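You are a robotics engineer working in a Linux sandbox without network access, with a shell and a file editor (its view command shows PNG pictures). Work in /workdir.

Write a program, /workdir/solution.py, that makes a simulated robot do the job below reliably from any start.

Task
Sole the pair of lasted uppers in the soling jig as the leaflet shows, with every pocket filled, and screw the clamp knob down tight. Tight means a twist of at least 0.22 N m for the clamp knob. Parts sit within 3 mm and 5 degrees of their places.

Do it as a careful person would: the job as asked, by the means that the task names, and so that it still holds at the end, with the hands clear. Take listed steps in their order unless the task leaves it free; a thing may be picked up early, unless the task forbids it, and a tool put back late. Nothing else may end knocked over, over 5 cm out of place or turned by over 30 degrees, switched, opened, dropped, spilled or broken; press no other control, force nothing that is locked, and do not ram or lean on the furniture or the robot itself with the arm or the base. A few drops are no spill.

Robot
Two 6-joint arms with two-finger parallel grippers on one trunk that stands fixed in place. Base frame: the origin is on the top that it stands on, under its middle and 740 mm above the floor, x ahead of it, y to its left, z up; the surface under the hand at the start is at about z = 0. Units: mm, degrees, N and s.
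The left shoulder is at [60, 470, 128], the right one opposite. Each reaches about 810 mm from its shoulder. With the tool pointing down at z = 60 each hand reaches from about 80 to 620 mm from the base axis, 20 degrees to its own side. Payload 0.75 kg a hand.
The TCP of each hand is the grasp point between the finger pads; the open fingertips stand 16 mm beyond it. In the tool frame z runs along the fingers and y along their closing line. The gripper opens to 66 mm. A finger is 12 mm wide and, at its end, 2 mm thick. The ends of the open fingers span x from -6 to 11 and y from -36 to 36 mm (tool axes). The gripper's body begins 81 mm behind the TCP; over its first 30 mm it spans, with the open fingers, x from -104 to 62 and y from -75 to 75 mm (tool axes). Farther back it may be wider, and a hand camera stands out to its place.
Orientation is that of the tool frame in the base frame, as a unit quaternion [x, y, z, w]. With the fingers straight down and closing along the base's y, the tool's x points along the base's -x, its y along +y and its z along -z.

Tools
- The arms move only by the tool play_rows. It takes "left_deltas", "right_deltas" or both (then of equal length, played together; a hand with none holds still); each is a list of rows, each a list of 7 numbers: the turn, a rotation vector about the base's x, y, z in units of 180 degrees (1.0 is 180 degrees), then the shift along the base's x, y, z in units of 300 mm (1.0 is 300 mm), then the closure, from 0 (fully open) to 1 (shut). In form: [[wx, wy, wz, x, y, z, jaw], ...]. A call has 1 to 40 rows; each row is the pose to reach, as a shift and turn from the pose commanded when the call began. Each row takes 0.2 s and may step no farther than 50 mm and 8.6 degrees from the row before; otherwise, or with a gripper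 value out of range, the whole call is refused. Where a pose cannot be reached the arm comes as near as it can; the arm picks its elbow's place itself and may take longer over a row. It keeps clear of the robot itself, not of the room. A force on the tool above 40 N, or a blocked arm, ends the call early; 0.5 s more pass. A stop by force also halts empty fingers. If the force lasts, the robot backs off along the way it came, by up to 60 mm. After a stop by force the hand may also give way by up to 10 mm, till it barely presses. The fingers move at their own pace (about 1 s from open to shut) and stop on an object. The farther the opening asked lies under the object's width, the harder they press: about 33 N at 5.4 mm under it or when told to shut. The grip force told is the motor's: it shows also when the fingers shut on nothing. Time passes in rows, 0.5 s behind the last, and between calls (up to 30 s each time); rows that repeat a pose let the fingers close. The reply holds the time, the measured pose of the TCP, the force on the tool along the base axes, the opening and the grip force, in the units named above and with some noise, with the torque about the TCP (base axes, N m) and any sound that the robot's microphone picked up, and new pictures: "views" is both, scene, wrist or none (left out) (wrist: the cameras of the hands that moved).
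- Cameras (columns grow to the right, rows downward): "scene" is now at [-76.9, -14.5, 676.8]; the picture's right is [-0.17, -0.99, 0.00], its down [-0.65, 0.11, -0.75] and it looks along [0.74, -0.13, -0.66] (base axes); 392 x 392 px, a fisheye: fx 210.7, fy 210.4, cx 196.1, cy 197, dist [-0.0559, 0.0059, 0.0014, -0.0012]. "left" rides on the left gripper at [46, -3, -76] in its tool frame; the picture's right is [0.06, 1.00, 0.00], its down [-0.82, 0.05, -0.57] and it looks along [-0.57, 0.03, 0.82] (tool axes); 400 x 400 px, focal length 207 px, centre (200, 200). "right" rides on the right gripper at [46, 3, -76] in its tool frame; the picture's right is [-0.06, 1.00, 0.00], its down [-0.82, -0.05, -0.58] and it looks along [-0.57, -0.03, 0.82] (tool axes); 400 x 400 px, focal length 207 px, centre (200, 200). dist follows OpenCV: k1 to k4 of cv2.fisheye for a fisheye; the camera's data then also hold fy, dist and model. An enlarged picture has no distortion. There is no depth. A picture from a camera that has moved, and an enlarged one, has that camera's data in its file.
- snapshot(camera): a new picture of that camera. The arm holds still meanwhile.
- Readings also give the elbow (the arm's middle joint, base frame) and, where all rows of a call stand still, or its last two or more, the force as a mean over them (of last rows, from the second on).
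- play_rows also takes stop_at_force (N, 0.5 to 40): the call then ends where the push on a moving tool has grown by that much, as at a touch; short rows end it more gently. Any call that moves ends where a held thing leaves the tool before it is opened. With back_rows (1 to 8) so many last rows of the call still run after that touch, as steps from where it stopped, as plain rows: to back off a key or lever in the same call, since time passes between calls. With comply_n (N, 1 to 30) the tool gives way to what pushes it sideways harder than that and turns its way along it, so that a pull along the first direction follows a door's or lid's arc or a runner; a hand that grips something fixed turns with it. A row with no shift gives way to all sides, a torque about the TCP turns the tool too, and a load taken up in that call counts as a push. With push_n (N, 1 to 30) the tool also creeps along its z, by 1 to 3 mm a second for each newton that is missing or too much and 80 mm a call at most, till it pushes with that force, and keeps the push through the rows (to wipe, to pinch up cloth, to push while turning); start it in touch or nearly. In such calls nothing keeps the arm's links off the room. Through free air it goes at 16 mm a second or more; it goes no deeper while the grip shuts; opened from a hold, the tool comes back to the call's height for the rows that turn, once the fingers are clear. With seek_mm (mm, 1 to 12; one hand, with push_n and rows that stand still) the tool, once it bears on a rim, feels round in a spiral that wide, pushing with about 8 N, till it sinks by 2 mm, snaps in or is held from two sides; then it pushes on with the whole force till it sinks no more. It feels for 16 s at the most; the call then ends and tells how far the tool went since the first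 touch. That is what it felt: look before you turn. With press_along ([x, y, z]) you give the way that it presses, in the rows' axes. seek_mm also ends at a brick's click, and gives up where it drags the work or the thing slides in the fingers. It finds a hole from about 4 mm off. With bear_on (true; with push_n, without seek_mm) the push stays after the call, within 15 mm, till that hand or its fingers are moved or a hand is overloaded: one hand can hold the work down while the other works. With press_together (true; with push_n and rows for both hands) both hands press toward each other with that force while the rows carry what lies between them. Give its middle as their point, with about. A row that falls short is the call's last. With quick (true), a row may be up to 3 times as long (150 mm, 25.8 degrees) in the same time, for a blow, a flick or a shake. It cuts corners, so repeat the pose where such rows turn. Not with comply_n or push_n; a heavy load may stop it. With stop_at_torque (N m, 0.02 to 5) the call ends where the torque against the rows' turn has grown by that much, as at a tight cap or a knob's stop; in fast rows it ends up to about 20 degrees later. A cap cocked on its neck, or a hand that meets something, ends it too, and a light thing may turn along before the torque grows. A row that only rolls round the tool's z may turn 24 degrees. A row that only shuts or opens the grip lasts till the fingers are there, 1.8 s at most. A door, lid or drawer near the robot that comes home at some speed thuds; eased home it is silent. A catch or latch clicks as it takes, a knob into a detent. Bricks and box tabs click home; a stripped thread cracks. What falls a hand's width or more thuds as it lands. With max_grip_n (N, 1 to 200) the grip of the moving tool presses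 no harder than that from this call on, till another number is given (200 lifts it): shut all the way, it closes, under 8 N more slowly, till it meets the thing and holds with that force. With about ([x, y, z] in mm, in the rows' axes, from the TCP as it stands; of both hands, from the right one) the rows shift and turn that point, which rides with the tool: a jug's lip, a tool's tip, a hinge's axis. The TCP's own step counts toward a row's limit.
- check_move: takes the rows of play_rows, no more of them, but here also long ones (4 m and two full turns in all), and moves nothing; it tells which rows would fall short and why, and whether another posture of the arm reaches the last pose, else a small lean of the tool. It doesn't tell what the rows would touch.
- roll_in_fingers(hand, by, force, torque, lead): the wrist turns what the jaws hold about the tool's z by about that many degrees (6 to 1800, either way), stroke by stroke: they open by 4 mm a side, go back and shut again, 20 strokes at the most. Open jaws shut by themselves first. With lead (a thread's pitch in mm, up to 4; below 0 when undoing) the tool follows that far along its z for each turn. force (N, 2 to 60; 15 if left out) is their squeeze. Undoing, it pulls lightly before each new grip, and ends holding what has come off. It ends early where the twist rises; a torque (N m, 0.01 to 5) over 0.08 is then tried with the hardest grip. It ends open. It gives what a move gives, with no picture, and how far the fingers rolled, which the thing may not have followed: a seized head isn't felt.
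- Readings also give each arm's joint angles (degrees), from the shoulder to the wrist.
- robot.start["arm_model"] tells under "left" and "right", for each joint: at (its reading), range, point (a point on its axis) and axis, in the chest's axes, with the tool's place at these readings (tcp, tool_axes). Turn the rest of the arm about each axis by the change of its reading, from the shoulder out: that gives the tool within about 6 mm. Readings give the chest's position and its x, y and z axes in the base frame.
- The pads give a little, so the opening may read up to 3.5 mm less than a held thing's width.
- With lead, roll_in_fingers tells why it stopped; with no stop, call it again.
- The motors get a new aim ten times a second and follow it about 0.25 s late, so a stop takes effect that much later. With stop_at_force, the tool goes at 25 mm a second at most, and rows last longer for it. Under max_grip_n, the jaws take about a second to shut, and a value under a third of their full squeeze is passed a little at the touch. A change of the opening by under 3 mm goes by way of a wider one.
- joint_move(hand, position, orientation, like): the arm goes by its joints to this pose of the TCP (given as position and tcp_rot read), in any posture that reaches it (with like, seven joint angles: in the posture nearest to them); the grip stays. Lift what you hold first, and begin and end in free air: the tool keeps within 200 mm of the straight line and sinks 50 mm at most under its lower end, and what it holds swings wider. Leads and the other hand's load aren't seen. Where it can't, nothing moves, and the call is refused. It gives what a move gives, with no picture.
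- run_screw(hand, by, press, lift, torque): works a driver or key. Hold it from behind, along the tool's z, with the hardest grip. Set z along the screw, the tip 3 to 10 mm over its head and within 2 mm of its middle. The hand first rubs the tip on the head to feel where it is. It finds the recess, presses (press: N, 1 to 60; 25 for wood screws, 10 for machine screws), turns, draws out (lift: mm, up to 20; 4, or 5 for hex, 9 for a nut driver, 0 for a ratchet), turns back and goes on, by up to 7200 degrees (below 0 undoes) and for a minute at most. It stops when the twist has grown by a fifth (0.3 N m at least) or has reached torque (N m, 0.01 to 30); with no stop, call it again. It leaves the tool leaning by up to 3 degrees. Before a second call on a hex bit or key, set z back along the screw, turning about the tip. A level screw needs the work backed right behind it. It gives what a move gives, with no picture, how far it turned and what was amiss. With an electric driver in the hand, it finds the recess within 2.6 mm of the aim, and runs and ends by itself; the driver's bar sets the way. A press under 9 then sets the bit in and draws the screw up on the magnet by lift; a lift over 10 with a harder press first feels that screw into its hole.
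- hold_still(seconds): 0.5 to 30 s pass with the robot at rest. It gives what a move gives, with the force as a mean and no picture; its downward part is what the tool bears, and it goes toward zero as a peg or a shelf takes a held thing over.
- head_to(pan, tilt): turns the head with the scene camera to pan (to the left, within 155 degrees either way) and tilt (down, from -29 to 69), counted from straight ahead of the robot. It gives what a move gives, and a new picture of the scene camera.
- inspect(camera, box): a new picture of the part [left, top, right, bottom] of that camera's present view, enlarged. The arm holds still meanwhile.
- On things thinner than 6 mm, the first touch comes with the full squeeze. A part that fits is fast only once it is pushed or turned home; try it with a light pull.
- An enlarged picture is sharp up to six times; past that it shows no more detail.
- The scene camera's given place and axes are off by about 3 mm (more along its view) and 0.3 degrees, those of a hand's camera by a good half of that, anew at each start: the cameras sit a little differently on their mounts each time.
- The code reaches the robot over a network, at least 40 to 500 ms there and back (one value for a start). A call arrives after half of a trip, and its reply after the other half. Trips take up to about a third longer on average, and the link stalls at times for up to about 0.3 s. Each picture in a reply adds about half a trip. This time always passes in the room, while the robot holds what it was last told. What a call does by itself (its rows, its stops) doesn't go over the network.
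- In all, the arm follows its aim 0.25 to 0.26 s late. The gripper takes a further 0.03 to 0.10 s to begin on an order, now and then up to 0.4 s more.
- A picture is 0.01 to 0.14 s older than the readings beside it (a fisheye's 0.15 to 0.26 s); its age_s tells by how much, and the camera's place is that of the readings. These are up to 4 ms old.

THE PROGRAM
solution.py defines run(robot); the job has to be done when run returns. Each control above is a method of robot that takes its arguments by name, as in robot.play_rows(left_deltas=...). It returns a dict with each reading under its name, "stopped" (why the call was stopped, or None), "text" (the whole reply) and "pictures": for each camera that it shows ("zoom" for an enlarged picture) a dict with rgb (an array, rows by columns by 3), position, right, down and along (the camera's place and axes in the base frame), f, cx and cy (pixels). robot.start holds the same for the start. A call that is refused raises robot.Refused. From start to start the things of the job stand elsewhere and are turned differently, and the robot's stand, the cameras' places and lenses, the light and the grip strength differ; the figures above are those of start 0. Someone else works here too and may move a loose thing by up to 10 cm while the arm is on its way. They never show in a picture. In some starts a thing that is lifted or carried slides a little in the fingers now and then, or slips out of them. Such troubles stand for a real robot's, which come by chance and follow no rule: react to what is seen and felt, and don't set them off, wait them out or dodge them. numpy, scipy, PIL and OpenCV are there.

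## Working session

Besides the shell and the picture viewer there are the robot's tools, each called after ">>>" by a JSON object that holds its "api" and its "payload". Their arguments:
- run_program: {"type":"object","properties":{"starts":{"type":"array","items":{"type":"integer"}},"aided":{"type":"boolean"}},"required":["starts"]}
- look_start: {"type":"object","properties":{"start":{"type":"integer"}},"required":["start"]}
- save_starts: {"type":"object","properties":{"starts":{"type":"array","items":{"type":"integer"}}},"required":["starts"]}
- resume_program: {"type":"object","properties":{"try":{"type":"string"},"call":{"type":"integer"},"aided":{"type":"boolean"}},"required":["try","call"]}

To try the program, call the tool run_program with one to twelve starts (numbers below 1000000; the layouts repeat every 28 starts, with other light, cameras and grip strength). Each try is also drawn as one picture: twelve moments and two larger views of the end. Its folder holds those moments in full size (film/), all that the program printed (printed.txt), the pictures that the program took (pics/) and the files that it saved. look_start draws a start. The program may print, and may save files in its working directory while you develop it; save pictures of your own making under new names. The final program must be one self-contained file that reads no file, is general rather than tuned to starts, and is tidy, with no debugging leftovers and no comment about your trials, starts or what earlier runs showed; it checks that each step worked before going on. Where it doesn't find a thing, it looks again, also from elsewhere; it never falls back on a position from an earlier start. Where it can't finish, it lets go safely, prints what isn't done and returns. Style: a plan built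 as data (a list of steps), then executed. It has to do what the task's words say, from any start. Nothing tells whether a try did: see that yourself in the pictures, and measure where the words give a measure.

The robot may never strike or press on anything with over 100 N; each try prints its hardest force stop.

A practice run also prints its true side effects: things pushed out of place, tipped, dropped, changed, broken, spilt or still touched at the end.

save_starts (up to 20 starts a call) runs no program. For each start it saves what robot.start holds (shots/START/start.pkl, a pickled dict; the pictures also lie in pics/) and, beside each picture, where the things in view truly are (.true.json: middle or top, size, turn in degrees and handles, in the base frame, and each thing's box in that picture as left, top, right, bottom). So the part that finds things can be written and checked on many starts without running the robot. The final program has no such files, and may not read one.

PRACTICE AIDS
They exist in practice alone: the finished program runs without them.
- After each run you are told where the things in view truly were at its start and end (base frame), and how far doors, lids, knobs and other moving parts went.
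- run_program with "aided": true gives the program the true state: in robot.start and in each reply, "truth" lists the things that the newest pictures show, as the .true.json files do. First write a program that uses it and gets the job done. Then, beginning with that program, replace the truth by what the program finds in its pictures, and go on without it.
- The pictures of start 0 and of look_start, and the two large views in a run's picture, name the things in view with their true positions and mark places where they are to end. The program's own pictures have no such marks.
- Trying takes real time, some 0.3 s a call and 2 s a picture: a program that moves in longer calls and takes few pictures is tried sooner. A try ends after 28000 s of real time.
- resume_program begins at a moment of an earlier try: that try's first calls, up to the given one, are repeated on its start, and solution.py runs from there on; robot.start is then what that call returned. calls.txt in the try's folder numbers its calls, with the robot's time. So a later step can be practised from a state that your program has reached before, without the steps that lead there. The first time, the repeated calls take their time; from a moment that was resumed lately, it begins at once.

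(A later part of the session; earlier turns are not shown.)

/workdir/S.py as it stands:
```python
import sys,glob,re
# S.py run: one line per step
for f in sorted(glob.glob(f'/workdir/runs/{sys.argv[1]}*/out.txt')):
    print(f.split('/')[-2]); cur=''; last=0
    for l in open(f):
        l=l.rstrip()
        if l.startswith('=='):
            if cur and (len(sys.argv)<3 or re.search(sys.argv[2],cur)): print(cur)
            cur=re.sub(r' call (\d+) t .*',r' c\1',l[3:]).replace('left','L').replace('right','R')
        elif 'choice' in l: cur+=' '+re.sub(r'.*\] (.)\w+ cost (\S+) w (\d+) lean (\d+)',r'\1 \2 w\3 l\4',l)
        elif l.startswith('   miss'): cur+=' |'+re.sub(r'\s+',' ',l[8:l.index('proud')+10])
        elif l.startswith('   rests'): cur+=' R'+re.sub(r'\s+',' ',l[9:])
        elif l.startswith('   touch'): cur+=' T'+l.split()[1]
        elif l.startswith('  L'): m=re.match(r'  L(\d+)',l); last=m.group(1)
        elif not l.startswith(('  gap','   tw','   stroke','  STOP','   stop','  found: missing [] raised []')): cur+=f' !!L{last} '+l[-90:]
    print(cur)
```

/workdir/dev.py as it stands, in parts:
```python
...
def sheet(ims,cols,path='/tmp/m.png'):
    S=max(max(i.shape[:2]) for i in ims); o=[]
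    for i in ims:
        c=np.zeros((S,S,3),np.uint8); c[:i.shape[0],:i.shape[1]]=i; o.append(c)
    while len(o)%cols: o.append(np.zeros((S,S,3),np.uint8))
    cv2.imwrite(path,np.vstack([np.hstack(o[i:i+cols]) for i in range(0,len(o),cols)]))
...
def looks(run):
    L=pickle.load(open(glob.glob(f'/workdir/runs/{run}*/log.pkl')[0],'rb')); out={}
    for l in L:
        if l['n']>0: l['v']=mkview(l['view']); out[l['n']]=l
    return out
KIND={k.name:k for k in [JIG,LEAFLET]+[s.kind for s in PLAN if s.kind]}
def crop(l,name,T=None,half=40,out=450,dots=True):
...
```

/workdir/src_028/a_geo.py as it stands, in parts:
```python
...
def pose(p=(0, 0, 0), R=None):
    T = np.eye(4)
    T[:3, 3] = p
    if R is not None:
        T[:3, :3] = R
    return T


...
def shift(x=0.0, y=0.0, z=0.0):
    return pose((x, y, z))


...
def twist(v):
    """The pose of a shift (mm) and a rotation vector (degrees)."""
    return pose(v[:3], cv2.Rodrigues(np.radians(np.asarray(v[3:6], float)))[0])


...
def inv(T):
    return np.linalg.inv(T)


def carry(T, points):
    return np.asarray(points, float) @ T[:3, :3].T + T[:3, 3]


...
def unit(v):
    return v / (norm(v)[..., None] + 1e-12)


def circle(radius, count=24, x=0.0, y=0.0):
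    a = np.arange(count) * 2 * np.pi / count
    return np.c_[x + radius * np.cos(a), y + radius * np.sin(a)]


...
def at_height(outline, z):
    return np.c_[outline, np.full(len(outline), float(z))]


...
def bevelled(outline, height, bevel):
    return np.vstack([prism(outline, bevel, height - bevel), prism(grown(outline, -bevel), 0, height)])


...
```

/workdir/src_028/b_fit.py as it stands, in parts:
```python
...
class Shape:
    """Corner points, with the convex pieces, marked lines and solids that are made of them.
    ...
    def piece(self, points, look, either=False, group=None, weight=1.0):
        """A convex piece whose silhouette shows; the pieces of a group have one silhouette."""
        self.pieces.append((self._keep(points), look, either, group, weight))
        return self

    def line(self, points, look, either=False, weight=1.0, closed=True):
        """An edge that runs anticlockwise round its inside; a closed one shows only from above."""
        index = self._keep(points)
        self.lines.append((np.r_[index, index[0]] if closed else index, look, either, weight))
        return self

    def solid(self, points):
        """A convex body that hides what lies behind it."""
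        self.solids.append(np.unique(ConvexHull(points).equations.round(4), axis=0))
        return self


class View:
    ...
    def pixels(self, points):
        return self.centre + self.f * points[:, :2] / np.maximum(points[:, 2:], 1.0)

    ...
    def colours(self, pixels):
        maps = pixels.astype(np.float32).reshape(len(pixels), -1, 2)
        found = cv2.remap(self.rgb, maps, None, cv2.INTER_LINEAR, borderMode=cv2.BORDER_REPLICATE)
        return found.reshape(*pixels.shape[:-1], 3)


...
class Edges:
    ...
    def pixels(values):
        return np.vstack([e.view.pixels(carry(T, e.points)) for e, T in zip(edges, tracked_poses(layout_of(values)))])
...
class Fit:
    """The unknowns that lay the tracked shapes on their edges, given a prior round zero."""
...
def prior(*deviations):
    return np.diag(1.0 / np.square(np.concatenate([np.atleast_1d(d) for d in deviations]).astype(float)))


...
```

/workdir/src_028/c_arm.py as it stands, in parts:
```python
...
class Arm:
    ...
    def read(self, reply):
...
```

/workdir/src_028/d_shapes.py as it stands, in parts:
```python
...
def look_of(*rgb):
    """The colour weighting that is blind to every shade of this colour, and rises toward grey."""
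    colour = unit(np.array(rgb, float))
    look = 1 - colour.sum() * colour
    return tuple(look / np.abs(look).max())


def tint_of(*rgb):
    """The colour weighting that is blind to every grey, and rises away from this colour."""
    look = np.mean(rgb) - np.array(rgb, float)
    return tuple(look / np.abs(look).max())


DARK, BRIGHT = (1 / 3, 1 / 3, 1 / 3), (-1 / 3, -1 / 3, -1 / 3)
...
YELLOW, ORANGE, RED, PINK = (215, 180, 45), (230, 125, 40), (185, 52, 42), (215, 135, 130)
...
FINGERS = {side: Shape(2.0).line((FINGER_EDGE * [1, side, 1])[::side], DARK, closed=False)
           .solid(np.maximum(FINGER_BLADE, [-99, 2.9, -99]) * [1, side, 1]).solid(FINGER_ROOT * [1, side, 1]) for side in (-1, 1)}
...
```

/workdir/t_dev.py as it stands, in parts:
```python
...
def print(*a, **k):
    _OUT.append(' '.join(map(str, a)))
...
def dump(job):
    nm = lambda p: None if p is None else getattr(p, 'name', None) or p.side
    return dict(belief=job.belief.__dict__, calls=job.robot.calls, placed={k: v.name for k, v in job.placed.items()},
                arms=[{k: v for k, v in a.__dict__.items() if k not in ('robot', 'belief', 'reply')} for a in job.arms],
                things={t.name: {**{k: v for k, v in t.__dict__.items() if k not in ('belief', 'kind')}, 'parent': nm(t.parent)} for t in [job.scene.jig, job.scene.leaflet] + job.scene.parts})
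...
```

```bash
cd /workdir && cat > m_tilt2.py <<'EOF'
exec(open('m_ref.py').read())
def shape_of(r,inner):
    body=bevelled(circle(r),10,1.0); s=Shape(0.3).piece(body,look_of(*ORANGE)).solid(body); s.piece(body,tint_of(*ORANGE),weight=0.5)
    if inner: s.line(at_height(circle(r-0.6),9.7),DARK,True,inner)
    return s
def test(l,shape,tilts=(-30,-15,0,15,30),base=True):
    view=l['v']; name=l['focus'][0]; P=l['things'][name][1]; back=inv(l['cam']); tool=l['tool']
    pivot=pose(carry(P,[0,0,6.5]),tool[:3,:3]); out=[]
    covers=[(view,FINGERS[s],back@tool@shift(y=s*l['gap']/2),False) for s in (-1,1)]
    if base:
        k,T=l['things'][l['focus'][1]]; covers+=[(view,s,back@T,False) for s in KIND[k].shapes]
    for t in tilts:
        def lay(x): return [(view,shape,back@pivot@twist([x[0],x[1],x[2],0,t+x[3],0])@inv(pivot)@P,True)]+covers
        f=Fit(lay,np.zeros(4),prior(1.5,0.7,1.5,5),(4,2)); out.append((f.merit,t+f.x[3],*f.x[:3]))
    return np.array(out)
if __name__=='__main__':
    sh=shape_of(8.83,0.7); rows=[]
    for d in sorted(glob.glob('runs/028*'))+sorted(glob.glob('runs/023*'))+sorted(glob.glob('runs/021*')):
        run=d.split('/')[1]
        try: L=looks(run+'/..'+'/'+run)
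        except Exception as e: print(run,e); continue
        last=None
        for n,l in L.items():
            if len(l['focus'])==2 and 'pad' in l['focus'][0]:
                key=l['v'].rgb[::20,::20].sum()
                if key==last: continue
                last=key
                h=(l['things'][l['focus'][0]][1][2,3]-l['things'][l['focus'][1]][1][2,3])-17
                o=test(l,sh); b=o[o[:,0].argmax()]
                rows.append((run,n,l['step'],h,o))
    pickle.dump(rows,open('/tmp/tilt.pkl','wb'))
    for run,n,step,h,o in rows:
        b=o[o[:,0].argmax()]
        if abs(b[1])>9: print(run,n,step,round(h,1),o[:,0].round(2),b.round(1))
    print(len(rows))
EOF
sed -n 80,110p dev.py; time python m_tilt2.py | cut -c1-150 | tail -90
```

```text
    L=pickle.load(open(glob.glob(f'/workdir/runs/{run}*/log.pkl')[0],'rb')); out={}
    for l in L:
        if l['n']>0: l['v']=mkview(l['view']); out[l['n']]=l
    return out
KIND={k.name:k for k in [JIG,LEAFLET]+[s.kind for s in PLAN if s.kind]}
def crop(l,name,T=None,half=40,out=450,dots=True):
    k=KIND[l['things'][name][0]]; T=l['things'][name][1] if T is None else T; v=l['v']; C=inv(l['cam'])@T
    c=v.pixels(carry(C,[k.middle+[0,0,k.height*.7]]))[0]; h=half*v.f/C[2,3]; s=out/(2*h)
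    M=np.array([[s,0,out/2-s*c[0]],[0,s,out/2-s*c[1]]]); im=cv2.warpAffine(np.clip(v.rgb[...,::-1],0,255).astype(np.uint8),M,(out,out),flags=cv2.INTER_CUBIC)
    if dots:
        for sh in k.shapes:
            for u in Edges(v,sh,C,[],max(1.5,9/s)).pixels: cv2.circle(im,tuple(np.round((M[:,:2]@u+M[:,2])*16).astype(int)),14,(0,255,255),-1,cv2.LINE_AA,4)
    cv2.putText(im,f"{l['n']} {l['step']}",(3,14),0,.5,(0,255,0)); return im
023_start9 311 left inner pad -0.4 [0.47 0.59 0.56 0.52 0.46] [ 0.6 -9.7 -0.8 -0.   0.9]
023_start9 314 left inner pad 1.1 [0.54 0.54 0.53 0.48 0.43] [  0.5 -11.2  -0.9   0.    0.9]
023_start9 325 left inner pad 0.4 [0.54 0.58 0.55 0.48 0.41] [  0.6 -11.6  -1.1  -0.    1.3]
023_start9 329 left inner pad 0.8 [0.52 0.58 0.51 0.48 0.39] [  0.6 -13.2  -1.5   0.    1.9]
023_start9 332 left inner pad 1.3 [0.51 0.56 0.48 0.44 0.41] [  0.6 -12.9  -1.4   0.    1.8]
023_start9 335 left inner pad 1.0 [0.61 0.61 0.58 0.43 0.36] [  0.6 -15.1  -1.1   0.    1.2]
023_start9 338 left inner pad 4.5 [0.58 0.58 0.56 0.52 0.46] [  0.6 -24.8  -1.5   0.    1.3]
023_start9 339 left inner pad 1.6 [0.6  0.6  0.59 0.45 0.37] [  0.6 -29.7  -1.6   0.    1.2]
023_start9 342 left inner pad 3.0 [0.6  0.59 0.59 0.45 0.32] [  0.6 -29.6  -1.7   0.    1.2]
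023_start9 348 left inner pad 1.7 [0.62 0.63 0.57 0.53 0.45] [  0.6 -16.1  -1.1   0.    1.2]
023_start9 352 left inner pad 2.0 [0.58 0.61 0.59 0.49 0.4 ] [  0.6 -12.3  -1.   -0.    0.9]
023_start9 355 left inner pad 0.9 [0.59 0.6  0.59 0.54 0.48] [  0.6 -12.4  -0.8   0.    0.9]
023_start9 359 right inner pad 28.5 [0.63 0.58 0.63 0.57 0.49] [  0.6 -32.4  -1.    0.    0.4]
023_start9 362 right inner pad 6.5 [0.66 0.68 0.67 0.64 0.53] [  0.7 -14.2  -1.    0.    0.5]
023_start9 364 right inner pad 2.2 [0.51 0.71 0.67 0.66 0.59] [  0.7 -13.9  -1.    0.    0.5]
023_start9 366 right inner pad 3.5 [0.65 0.68 0.63 0.63 0.52] [  0.7 -13.2  -0.8   0.    0. ]
023_start9 369 right inner pad -2.2 [0.72 0.72 0.69 0.63 0.56] [  0.7 -13.1  -0.5   0.    0.3]
023_start9 375 right inner pad -1.9 [0.71 0.71 0.68 0.67 0.54] [  0.7 -21.7  -1.1  -0.    0.9]
023_start9 376 right inner pad 1.7 [0.68 0.7  0.65 0.63 0.53] [  0.7 -13.3  -1.   -0.    0.9]
023_start9 379 right inner pad -0.3 [0.58 0.62 0.58 0.58 0.48] [  0.6 -13.9  -0.5   0.1  -0.4]
023_start9 383 right inner pad -1.8 [0.73 0.72 0.65 0.63 0.52] [  0.7 -19.8  -1.2  -0.1   1. ]
023_start9 384 right inner pad -0.7 [0.67 0.7  0.65 0.61 0.52] [  0.7 -12.6  -0.9  -0.    0.7]
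023_start9 385 right inner pad -2.2 [0.72 0.72 0.65 0.65 0.57] [  0.7 -12.5  -0.6  -0.    0.4]
023_start9 386 right inner pad 2.1 [0.69 0.7  0.66 0.63 0.58] [  0.7 -12.6  -1.   -0.    0.8]
023_start9 389 right inner pad 0.3 [0.54 0.7  0.69 0.69 0.56] [  0.7 -13.5  -1.2  -0.1   1.1]
023_start9 390 right inner pad -0.6 [0.7  0.74 0.68 0.64 0.56] [  0.7 -13.   -0.8   0.    0.8]
023_start9 391 right inner pad -0.7 [0.65 0.68 0.59 0.57 0.47] [  0.7 -14.4  -0.7   0.   -0.4]
023_start9 394 right inner pad 2.7 [0.67 0.73 0.65 0.65 0.53] [  0.7 -13.1  -1.   -0.    0.7]
023_start9 397 right inner pad -1.5 [0.75 0.76 0.7  0.7  0.68] [  0.8 -12.6  -1.   -0.1   0.9]
023_start9 398 right inner pad 5.1 [0.62 0.74 0.65 0.65 0.55] [  0.7 -13.1  -1.2  -0.1   1.2]
023_start9 401 right inner pad -1.9 [0.71 0.74 0.69 0.68 0.64] [  0.7 -12.4  -0.8   0.    0.8]
021_start12 86 left outer pad -2.5 [0.49 0.55 0.57 0.59 0.51] [ 0.6  9.3 -0.2 -0.  -0.6]
021_start12 97 left inner pad 2.2 [0.54 0.57 0.56 0.53 0.47] [  0.6 -13.3  -0.    0.1  -0. ]
021_start12 106 right heel pad 30.5 [0.69 0.71 0.69 0.68 0.61] [  0.7 -12.9  -0.6   0.    0.4]
021_start12 109 right heel pad 5.4 [0.65 0.63 0.62 0.63 0.59] [  0.6 -23.6  -1.3   0.1   1.2]
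021_start12 116 right outer pad 32.0 [0.75 0.7  0.74 0.69 0.62] [  0.8 -27.4  -0.9   0.1   0.5]
021_start12 118 right outer pad -3.6 [0.66 0.65 0.64 0.61 0.46] [  0.7 -27.4  -0.8  -0.   -0.6]
021_start12 130 right inner pad -4.2 [0.72 0.75 0.72 0.67 0.62] [  0.7 -14.9  -0.2  -0.   -0.4]
021_start2 72 left heel pad 6.8 [0.59 0.6  0.56 0.53 0.48] [  0.6 -13.2   0.2   0.1  -0.6]
021_start2 92 left inner pad 4.5 [0.56 0.61 0.5  0.55 0.51] [  0.6 -12.1  -1.   -0.    0.4]
021_start2 95 left inner pad -1.2 [0.65 0.65 0.61 0.57 0.51] [  0.7 -13.2  -0.9   0.1   0.8]
021_start2 98 left inner pad 4.6 [0.46 0.6  0.55 0.52 0.52] [  0.6 -11.7  -1.2  -0.    1. ]
021_start2 101 left inner pad -2.6 [0.62 0.64 0.61 0.59 0.53] [  0.6 -12.7  -0.9   0.    0.9]
021_start2 118 right outer pad 7.6 [0.7  0.69 0.69 0.68 0.56] [  0.7 -31.   -0.9  -0.1   0.4]
021_start2 121 right outer pad -7.5 [0.74 0.73 0.67 0.6  0.46] [  0.7 -27.9  -1.    0.1  -0.1]
021_start2 129 right inner pad 31.0 [0.63 0.67 0.61 0.67 0.63] [ 0.7 11.1 -0.7 -0.1  0.8]
021_start2 130 right inner pad 6.6 [0.69 0.74 0.69 0.76 0.71] [ 0.8 11.7 -0.8 -0.1  0.9]
021_start2 131 right inner pad -2.6 [0.55 0.56 0.57 0.58 0.55] [ 0.6 14.6 -0.5  0.1  0.4]
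021_start3 103 right heel pad 28.9 [0.68 0.68 0.6  0.62 0.56] [  0.7 -12.4  -0.7   0.2   0.7]
021_start3 106 right heel pad 7.5 [0.47 0.63 0.53 0.51 0.51] [  0.6 -13.2  -0.7   0.2   0. ]
021_start3 109 right heel pad -3.1 [0.69 0.68 0.67 0.56 0.46] [  0.7 -23.3  -1.2  -0.    0.3]
021_start3 117 right outer pad 30.8 [0.67 0.74 0.72 0.72 0.65] [  0.7 -10.3   0.9   0.1  -1.1]
021_start3 118 right outer pad 6.3 [0.51 0.66 0.66 0.63 0.55] [  0.7 -10.4   1.    0.2  -1.1]
021_start3 129 right inner pad 29.9 [0.56 0.54 0.55 0.51 0.46] [  0.6 -28.8  -0.3   0.2  -0.9]
021_start3 132 right inner pad 9.0 [0.65 0.66 0.59 0.58 0.48] [  0.7 -14.6  -0.5  -0.   -0.2]
021_start4 91 left outer pad 28.3 [0.52 0.6  0.59 0.59 0.49] [ 0.6 -9.5  1.2 -0.  -1.7]
021_start4 129 right outer pad -3.7 [0.39 0.63 0.65 0.66 0.52] [ 0.7  9.4  0.3 -0.  -1.1]
021_start4 137 right inner pad 29.7 [0.62 0.63 0.52 0.58 0.49] [  0.6 -15.4  -0.5   0.1   0.1]
021_start4 143 right inner pad -3.4 [0.68 0.7  0.7  0.59 0.53] [  0.7 -14.   -0.6   0.    0.5]
021_start6 84 left heel pad 5.8 [0.56 0.56 0.53 0.52 0.46] [  0.6 -21.7  -0.4   0.2  -0.2]
021_start6 87 left heel pad -2.9 [0.59 0.62 0.59 0.52 0.46] [  0.6 -12.5  -0.3   0.2  -0. ]
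021_start6 101 left outer pad -5.2 [0.48 0.58 0.62 0.63 0.47] [ 0.6  9.3  0.1  0.1 -1.1]
021_start6 107 left inner pad 32.1 [0.54 0.55 0.54 0.5  0.51] [  0.5 -15.6   0.2   0.1  -0.5]
021_start6 110 left inner pad 5.4 [0.51 0.58 0.56 0.49 0.54] [  0.6 -14.8  -0.2   0.1  -0.4]
021_start6 113 left inner pad -1.8 [0.56 0.63 0.6  0.54 0.51] [  0.6 -13.9   0.2   0.1  -1.3]
021_start6 125 right heel pad -2.9 [0.63 0.65 0.62 0.58 0.5 ] [  0.6 -15.4  -0.1   0.   -0.6]
021_start6 137 right outer pad -5.4 [0.52 0.55 0.55 0.5  0.43] [  0.6 -12.3  -0.9   0.1   0.4]
021_start6 145 right inner pad 30.3 [0.49 0.52 0.49 0.49 0.39] [  0.5 -15.   -0.4   0.    0. ]
021_start6 148 right inner pad 7.8 [0.42 0.54 0.53 0.54 0.46] [  0.5 -14.   -0.5   0.   -0.1]
021_start7 113 left outer pad 28.9 [0.47 0.67 0.67 0.65 0.58] [ 0.7 -9.6  1.1 -0.1 -1.5]
021_start7 119 left outer pad -3.2 [0.63 0.74 0.69 0.64 0.56] [  0.7 -11.7  -0.1  -0.1   0. ]
021_start7 141 right heel pad 27.7 [0.57 0.76 0.74 0.73 0.65] [ 0.8 -9.3  1.1 -0.  -1.5]
021_start7 144 right heel pad 7.1 [0.52 0.64 0.63 0.66 0.6 ] [ 0.7  9.6 -0.3  0.1  0.1]
021_start7 165 right inner pad 28.9 [0.62 0.67 0.64 0.63 0.56] [  0.7 -18.3  -0.1   0.1  -0.4]
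021_start7 168 right inner pad 6.1 [0.69 0.71 0.6  0.64 0.54] [  0.7 -13.6  -0.8   0.   -0.1]
021_start7 171 right inner pad -2.2 [0.68 0.69 0.64 0.66 0.48] [  0.7 -13.6  -0.7  -0.1   0.4]
021_start8 123 left outer pad -1.6 [0.41 0.52 0.52 0.5  0.47] [ 0.5 -9.3 -0.9 -0.1  1. ]
021_start8 132 left inner pad 4.5 [0.55 0.55 0.58 0.6  0.59] [ 0.6 13.5 -1.   0.1  0.9]
021_start8 153 right outer pad 30.1 [0.68 0.76 0.72 0.73 0.63] [ 0.8 -9.8  1.1  0.1 -1.5]
021_start8 155 right outer pad -5.4 [0.63 0.68 0.63 0.64 0.56] [  0.7 -13.5  -1.1   0.    0.6]
021_start8 163 right inner pad 29.9 [0.62 0.64 0.59 0.6  0.49] [  0.6 -16.4  -0.5   0.1   0.5]
021_start8 166 right inner pad 3.6 [0.67 0.67 0.57 0.61 0.51] [  0.7 -13.4  -0.7   0.1   0.3]
021_start8 169 right inner pad -3.7 [0.78 0.75 0.7  0.56 0.54] [  0.8 -25.3  -1.1  -0.2   1.3]
021_start9 120 left inner pad 7.3 [0.44 0.43 0.48 0.51 0.44] [ 0.5 11.3  0.5 -0.1 -1.7]
021_start9 139 right outer pad 31.0 [0.71 0.76 0.74 0.73 0.68] [  0.8 -10.8   0.9   0.2  -1. ]
021_start9 141 right outer pad -6.2 [0.68 0.71 0.67 0.59 0.54] [  0.7 -14.3  -0.7   0.1  -0.1]
021_start9 149 right inner pad 31.7 [0.64 0.65 0.63 0.6  0.5 ] [  0.6 -14.   -0.5  -0.1   0. ]
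021_start9 152 right inner pad 7.4 [0.56 0.67 0.66 0.65 0.53] [  0.7 -15.   -1.   -0.1   0.7]
021_start9 155 right inner pad -4.0 [0.75 0.77 0.74 0.73 0.56] [  0.8 -13.6  -0.8  -0.1   1. ]
470
real	0m37.533s
user	0m13.227s
sys	0m23.649s
```

```bash
cd /workdir && cat > m_c2.py <<'EOF'
exec(open('m_ref.py').read())
half=float(sys.argv[1]); ims=[]
for a in sys.argv[2:]:
    if '_' in a: L=looks(a+'/../'+a); continue
    for n in range(int(a.split('-')[0]),int(a.split('-')[-1])+1):
        l=L[n]; ims.append(crop(l,l['focus'][0],half=half,out=320,dots=False))
sheet(ims,6)
EOF
python m_c2.py 18 028_start15 72 75 78 79 82 028_start10 81 84 87 90 021_start8 166 169 021_start2 118 121 130 131 021_start3 106 109 021_start12 116 118 023_start9 338 342 369 375 383
```

```text
(no output)
```

View /tmp/m.png

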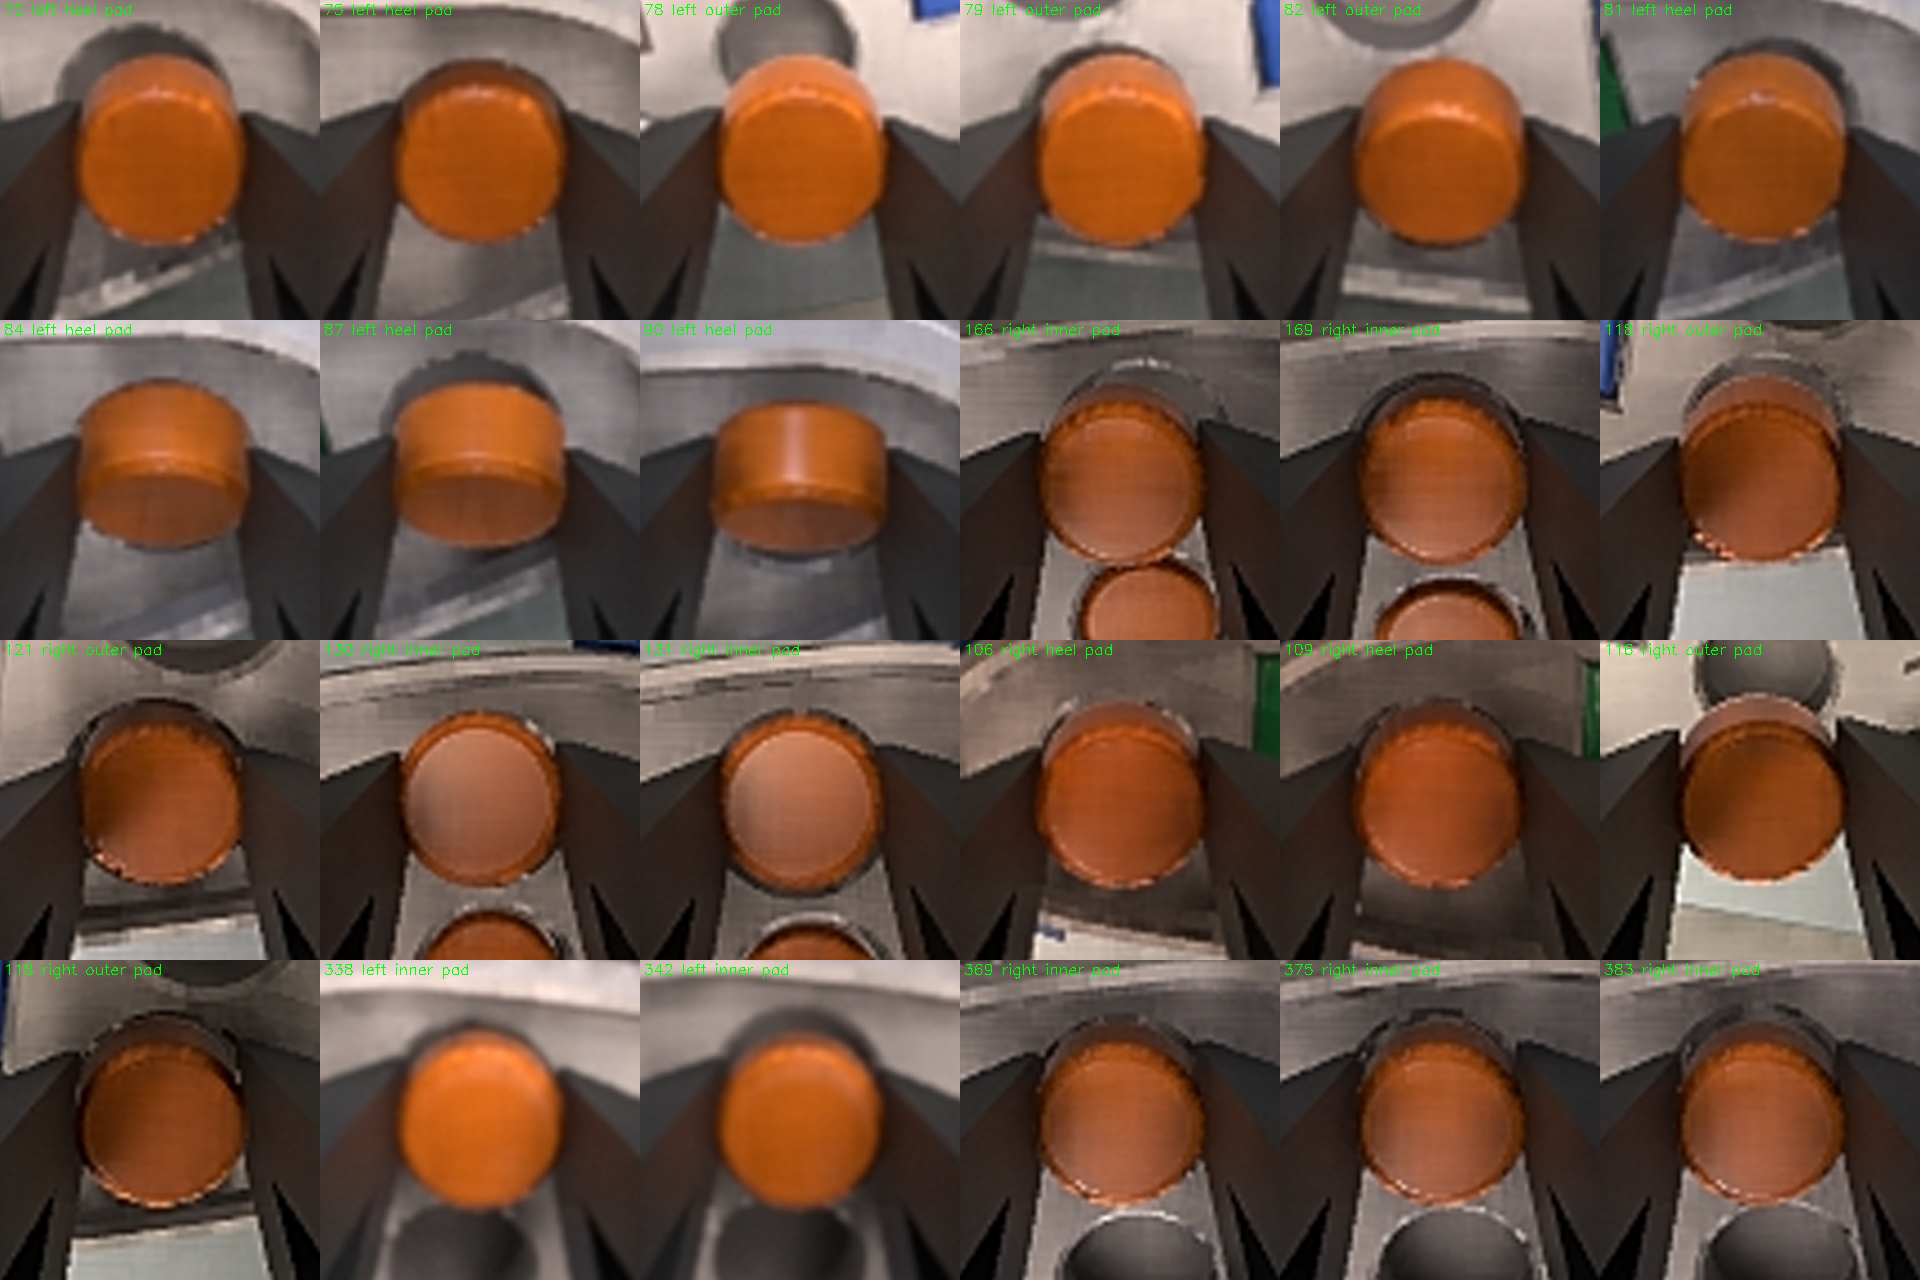

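```bash
cd /workdir && cat > m_tilt3.py <<'EOF'
exec(open('m_ref.py').read())
def swing(l0,l1):
    name=l0['focus'][0]; k,P=l0['things'][name]; kind=KIND[k]; v0,v1=l0['v'],l1['v']
    eye=carry(inv(P),l0['cam'][:3,3]); tool=inv(P)@l0['tool']
    way=unit(tool[:2,0]); reach=(kind.blocks[0][0]@way).max()-0.5
    c=v0.pixels(carry(inv(l0['cam'])@P,[[*(reach*way),kind.height-0.3]]))[0]
    def patch(v,h):
        g=np.indices((2*h+1,21)).transpose(1,2,0)[...,::-1]-[10,h]+c+[0,2]
        im=np.log(v.colours(g)+10); return (im[1:]-im[:-1]).astype(np.float32)
    s=cv2.matchTemplate(patch(v1,16),patch(v0,4),cv2.TM_CCOEFF_NORMED).ravel()
    return s.argmax()-12,s.max(),s[11:14].max()
rows=[]
for d in sorted(glob.glob('runs/028*'))+sorted(glob.glob('runs/023*'))+sorted(glob.glob('runs/021*')):
    run=d.split('/')[1]
    try: L=looks(run+'/..'+'/'+run)
    except Exception as e: print(run,e); continue
    last=None; seq=[]
    for n,l in L.items():
        if len(l['focus'])==2 and l['step'].split()[-1] in('pad','shank','light'):
            key=l['v'].rgb[::20,::20].sum()
            if key==last: continue
            last=key; seq.append(l)
            if len(seq)>=3 and len(seq)%2: rows.append((run,n,l['step'],*swing(seq[-2],l)))
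        else: seq=[]
for kind in ('pad','shank','light'):
    R=[r for r in rows if kind in r[2]]; print(kind,len(R),np.unique([r[3] for r in R],return_counts=True),np.percentile([r[5] for r in R],[1,5,20,50]))
    for r in R:
        if abs(r[3])>1 or r[5]<0.5: print('  ',r[0],r[1],r[2],r[3],round(r[4],2),round(r[5],2))
EOF
python m_tilt3.py | cut -c1-200 | head -80
```

```text
pad 177 (array([-10,  -8,  -6,  -5,  -4,  -2,  -1,   0,   1,   2,   3,   4,   5]), array([  1,   1,   1,   1,   1,   3,   9, 152,   3,   1,   2,   1,   1])) [0.04 0.41 0.62 0.77]
   028_start10 84 left heel pad -10 0.6 0.01
   028_start10 90 left heel pad -8 0.42 0.19
   028_start13 152 right outer pad -2 0.45 0.44
   028_start15 82 left outer pad 4 0.85 -0.12
   028_start16 94 right heel pad -1 0.47 0.47
   028_start2 101 right outer pad -5 0.48 0.38
   028_start3 89 left inner pad 5 0.39 0.05
   028_start3 123 right outer pad -6 0.63 0.24
   028_start3 134 right inner pad 2 0.72 0.71
   028_start4 141 right outer pad -4 0.54 0.35
   028_start6 124 right outer pad -2 0.62 0.57
   028_start8 144 right outer pad 3 0.49 0.11
   023_start9 363 right inner pad 0 0.49 0.49
   021_start2 101 left inner pad 0 0.5 0.5
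   021_start2 121 right outer pad 0 0.41 0.41
   021_start6 137 right outer pad -1 0.5 0.5
   021_start7 147 right heel pad 0 0.44 0.44
   021_start8 155 right outer pad 0 0.43 0.43
   021_start9 97 left heel pad -2 0.86 0.54
   021_start9 141 right outer pad 3 0.45 0.36
shank 101 (array([-2, -1,  0,  1,  5]), array([ 2, 11, 86,  1,  1])) [0.44 0.51 0.73 0.84]
   028_start1 52 right arch shank -2 0.6 0.5
   028_start10 59 right arch shank 0 0.46 0.46
   028_start14 52 right arch shank -2 0.6 0.5
   028_start16 44 right arch shank 5 0.39 0.35
   028_start2 39 left arch shank 1 0.44 0.44
light 105 (array([-11,  -2,  -1,   0,   1,  11]), array([ 1,  1,  1, 98,  3,  1])) [0.46 0.66 0.86 0.94]
   028_start11 85 left heel light 11 0.62 0.46
   021_start7 65 left heel light -2 0.42 0.28
   021_start7 69 left heel light -11 0.55 0.55
```

```bash
cd /workdir && python m_c2.py 18 028_start3 86 89 120 123 028_start8 141 144 028_start2 98 101 028_start4 138 141 028_start13 149 152 021_start9 138 141 96 97 028_start11 82 85 021_start7 64 65 028_start16 43 44 028_start1 51 52
```

```text
(no output)
```

View /tmp/m.png

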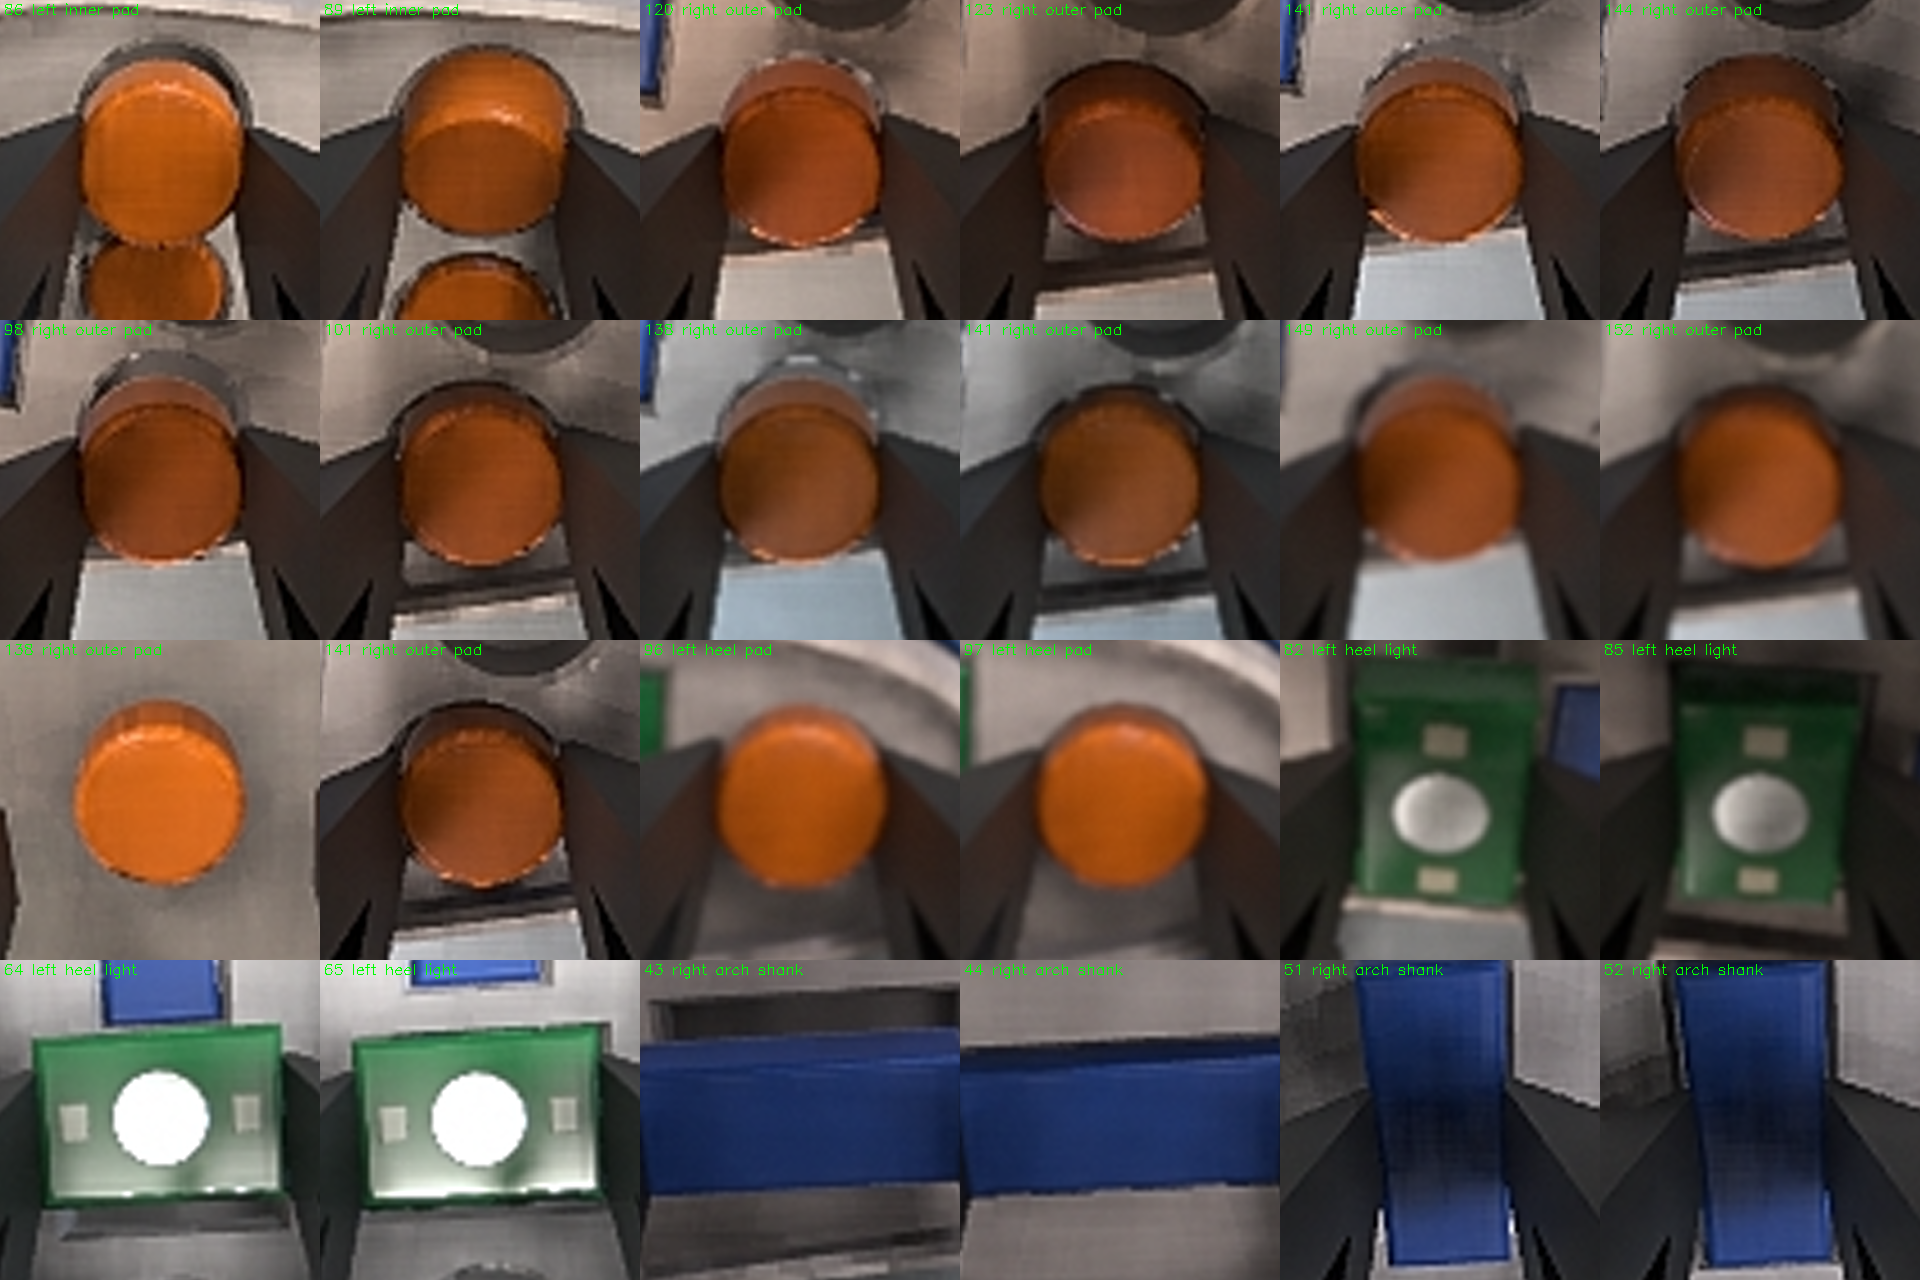

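```bash
cd /workdir && grep -n "^PAD\|^SHANK \|^LIGHT " src_023/d_shapes.py src_021/d_shapes.py; sed -n '/def insert/,/def place/p' src_023/g_job.py; sed -n '/def wiggle_in/,/def roll/p' src_023/c_arm.py; sed -n '/def pick/,/def lay_down/p' src_023/g_job.py
```

```text
src_023/d_shapes.py:194:SHANK = block_kind('arch shank', rectangle(33.8, 13.9), 10, 0.45, BLUE, Colour(124, 0.45, (-2, 0.3)), HALF_TURN, 4.5)
src_023/d_shapes.py:195:LIGHT = block_kind('heel light', rectangle(17.8, 25.7), 10, 0.7, GREEN, Colour(-143, 0.35, (-2, 0.3)), HALF_TURN, 4.5)
src_023/d_shapes.py:196:PAD = block_kind('cushion pad', circle(8.93), 10, 1.0, ORANGE, Colour(-57, 0.45, (-1.5, 0.4)), ANY_TURN, 4.5)
src_021/d_shapes.py:192:SHANK = block_kind('arch shank', rectangle(33.8, 13.9), 10, 0.45, BLUE, Colour(124, 0.45, (-2, 0.3)), HALF_TURN, 4.5)
src_021/d_shapes.py:193:LIGHT = block_kind('heel light', rectangle(17.8, 25.7), 10, 0.7, GREEN, Colour(-143, 0.35, (-2, 0.3)), HALF_TURN, 4.5)
src_021/d_shapes.py:194:PAD = block_kind('cushion pad', circle(8.93), 10, 1.0, ORANGE, Colour(-57, 0.45, (-1.5, 0.4)), ANY_TURN, 4.5)
    def insert(self, part, choice, step):
        """Set a held part on its seat, and let go."""
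        arm, base, entry, standoff = choice.arm, self.placed[step.base], step.entry, self.standoff(step)
        seat = step.seat @ turn('z', choice.place_turn)

        def goal(height):
            return shift(z=height) @ base.pose() @ seat @ inv(part.local())

        def observe():
            part.loosen(free(0.5, 0.7))
            self.observe(arm, [part, base])

        self.travel(arm, goal(entry + 30))
        if base is not self.scene.jig:
            base.loosen(lying(0.3, 0.3))
        observe()
        lead = np.zeros(3)
        for attempt, offset in enumerate(((0, 0), (0, 0), (1, 0), (-1, 0))):
            arm.go(goal(entry + 5), 8)
            observe()
            heights = entry + 2, max(entry - 6, standoff - 1), standoff - 2.5
            aside = shift(*lead) @ shift(*carry(base.pose() - pose(base.pose()[:3, 3], np.zeros((3, 3))), [*offset, 0]))
            arm.wiggle_in(*(aside @ goal(height) for height in heights), 2.0 + 0.3 * attempt, 0 if standoff else 4)
            observe()
            miss = inv(base.pose() @ seat) @ part.pose()
            proud = carry(miss, at_height(part.kind.blocks[0][0], 0))[:, 2].max() - standoff
            print('   miss', untwist(miss).round(1), 'proud', round(proud, 1), arm.force)
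            if proud < max(3.0, entry - 12) or attempt == 3:
                break
            lead[:2] += 0.6 * (base.pose() @ seat - part.pose())[:2, 3]
        else:
            raise Trouble(f'the {part.kind.name} does not go into its place')
        arm.set_gap(part.width + 5)
        part.put(seat, [0.6, 0.6, 2.5, 2, 2, 1.5], base)
        self.rise(arm, 30)
        arm.closure = 0.0
        self.step_back(arm)
        self.observe(arm, [part], least=0.0)
        print('   rests', self.belief[part.name].round(1))
        part.put(part.before @ twist(self.belief[part.name] * [1, 1, 0, 0, 0, 1]), [0.4, 0.4, 0.2, 0.1, 0.1, 0.3], base)

    def place(self, step):
    def wiggle_in(self, above, inside, home, radius, push):
        """Sink from above to home while the waist and the wrist sway the tool in small circles, widest till inside.

        Then press down by so many mm of command, and ease off again.
        """
        lead, sinking, rest = self.line(above, 3.0), self.line(inside, 1.1 / radius, above), self.line(home, 1.5, inside)
        aims = np.array(self._aims(lead + sinking + rest + rest[-1:]))
        here = self.forward(sinking[0])[:2, 3]
        J = np.array([self.forward(sinking[0] + step)[:2, 3] - here for step in 0.1 * np.eye(6)]).T / 0.1
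        free_joints = np.diag([1, 0, 0, 0.3, 1, 0])
        sway = free_joints @ J.T @ inv(J @ free_joints @ J.T)
        for k in range(len(sinking) + len(rest) - 1):
            size, phase = min(1.0, (k + 1) / 4) if k < len(sinking) else 0.5, k * 2 * np.pi / 6
            aims[len(lead) + k] += size * (radius * sway @ [np.cos(phase), np.sin(phase)] + np.eye(6)[5] * 0.8 * np.sin(0.7 * phase))
        inward = 0.26 * unit(self.shoulder[:2] - home[:2, 3])
        down = self.solve(shift(*inward, -1) @ home) - rest[-1]
        self.send([*aims, *(aims[-1] + down * push * share for share in (0.5, 1, 1, 1, 0.5, 0) if push)])

    def roll(self, degrees, pace, **options):
    def pick(self, part, choice):
        arm, grasp = choice.arm, choice.grasp

        def goal(height=0.0):
            return shift(z=height) @ part.pose() @ turn('z', choice.pick_turn) @ grasp.tool

        room = self.scene.ground(part).room(carry(goal(), hand_points(grasp.width + 5)))
        arm.closure = max(0.0, 1 - (grasp.width + 5 + np.clip(room - 1, 0, 7)) / FULL_GAP)
        above = part.kind.height - part.kind.grips[0].tips + 7
        self.travel(arm, goal(above + 60))
        part.loosen(lying(3, 3))
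        self.observe(arm, [part], search=20)
        arm.go(goal(above))
        part.loosen(lying(1, 1))
        self.observe(arm, [part])
        arm.settle(goal(above), 1.5, 4, 2)
        arm.go(goal(), 4)
        arm.settle(goal(), 2.5, 1.2, 2)
        found = inv(arm.pose()) @ part.pose() @ turn('z', choice.pick_turn)
        arm.set_gap(0)
        if not grasp.width - 4.5 < arm.gap < grasp.width + 2.5:
            raise Trouble(f'the fingers did not close on the {part.kind.name}')
        pivot = grasp.tool @ shift(*FINGERTIP.mean(0))
        miss = untwist(inv(pivot) @ grasp.tool @ found @ pivot) * [1, 0, 1, 0.5, 1, 0]
        part.put(inv(grasp.tool) @ pivot @ twist(miss) @ inv(pivot), [1.2, 0.7, 1.2, 1.5, 2, 2], arm, pivot)
        part.width = grasp.width
        arm.go(shift(z=25) @ arm.pose(), 8)

    def lay_down(self, part, spot):
```

```bash
cd /workdir && python S.py 023 'pad' | grep -v "^023_start9" | cut -c1-210 | head -60
```

```text
023_start10
L outsole c78 !!L12 left outsole: the left outsole cannot be reached !!L12 END calls 78 t 188.3 real 324
023_start12
L outsole c184 l 3.1 w56 l0 !!L58 CRASH Traceback (most recent call last): !!L58   File "solution.py", line 1727, in run !!L58     else: _run(robot) !!L58           ~~~~^^^^^^^ !!L58   File "solution.py", line 
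023_start15
L outsole c165 l 3.0 w56 l6 !!L61 he arm was blocked (hand on something outside); the commanded pose is now the measured one !!L61 at 41 N (the readings are from after the stop); the commanded pose is now the m
023_start16
R midsole c804 r 2.9 w56 l6 !!L202 at 40 N (the readings are from after the stop); the commanded pose is now the measured one !!L202 at 40 N (the readings are from after the stop); the commanded pose is now the
023_start18
R midsole c754 r 2.8 w56 l6 !!L166 at 40 N (the readings are from after the stop); the commanded pose is now the measured one !!L166 END calls 768 t 1690.0 real 2382
023_start2
L inner pad c1073 l 4.1 w18 l6 R[ 0. -0.1 2.3 -0.2 -0.5 0.1]
R inner pad c1186 r 3.8 w18 l6 R[ 0.3 -0.4 3.9 0.6 0.3 -0. ]
R cap c1805 r 4.0 w28 l6 R[ 0. 0.5 0.5 -0.8 -0.2 0.1] !!L641 END calls 1921 t 3750.0 real 5275
023_start8
R midsole c878 r 2.9 w56 l6 !!L207 right midsole: the fingers did not close on the right midsole !!L207 END calls 891 t 1581.4 real 2363
L inner pad c957 l 4.2 w18 l6 R[ 0.1 0.4 2.2 -0.6 -0.1 -0.1]
R inner pad c1073 r 3.8 w18 l6 R[ 0. 0.2 2.4 -0.5 -1. 0. ]
R cap c1564 r 3.5 w28 l0 R[-0.2 -0.1 0. -0.2 -0.5 -0.1] !!L643 END calls 1681 t 3785.3 real 4996
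```

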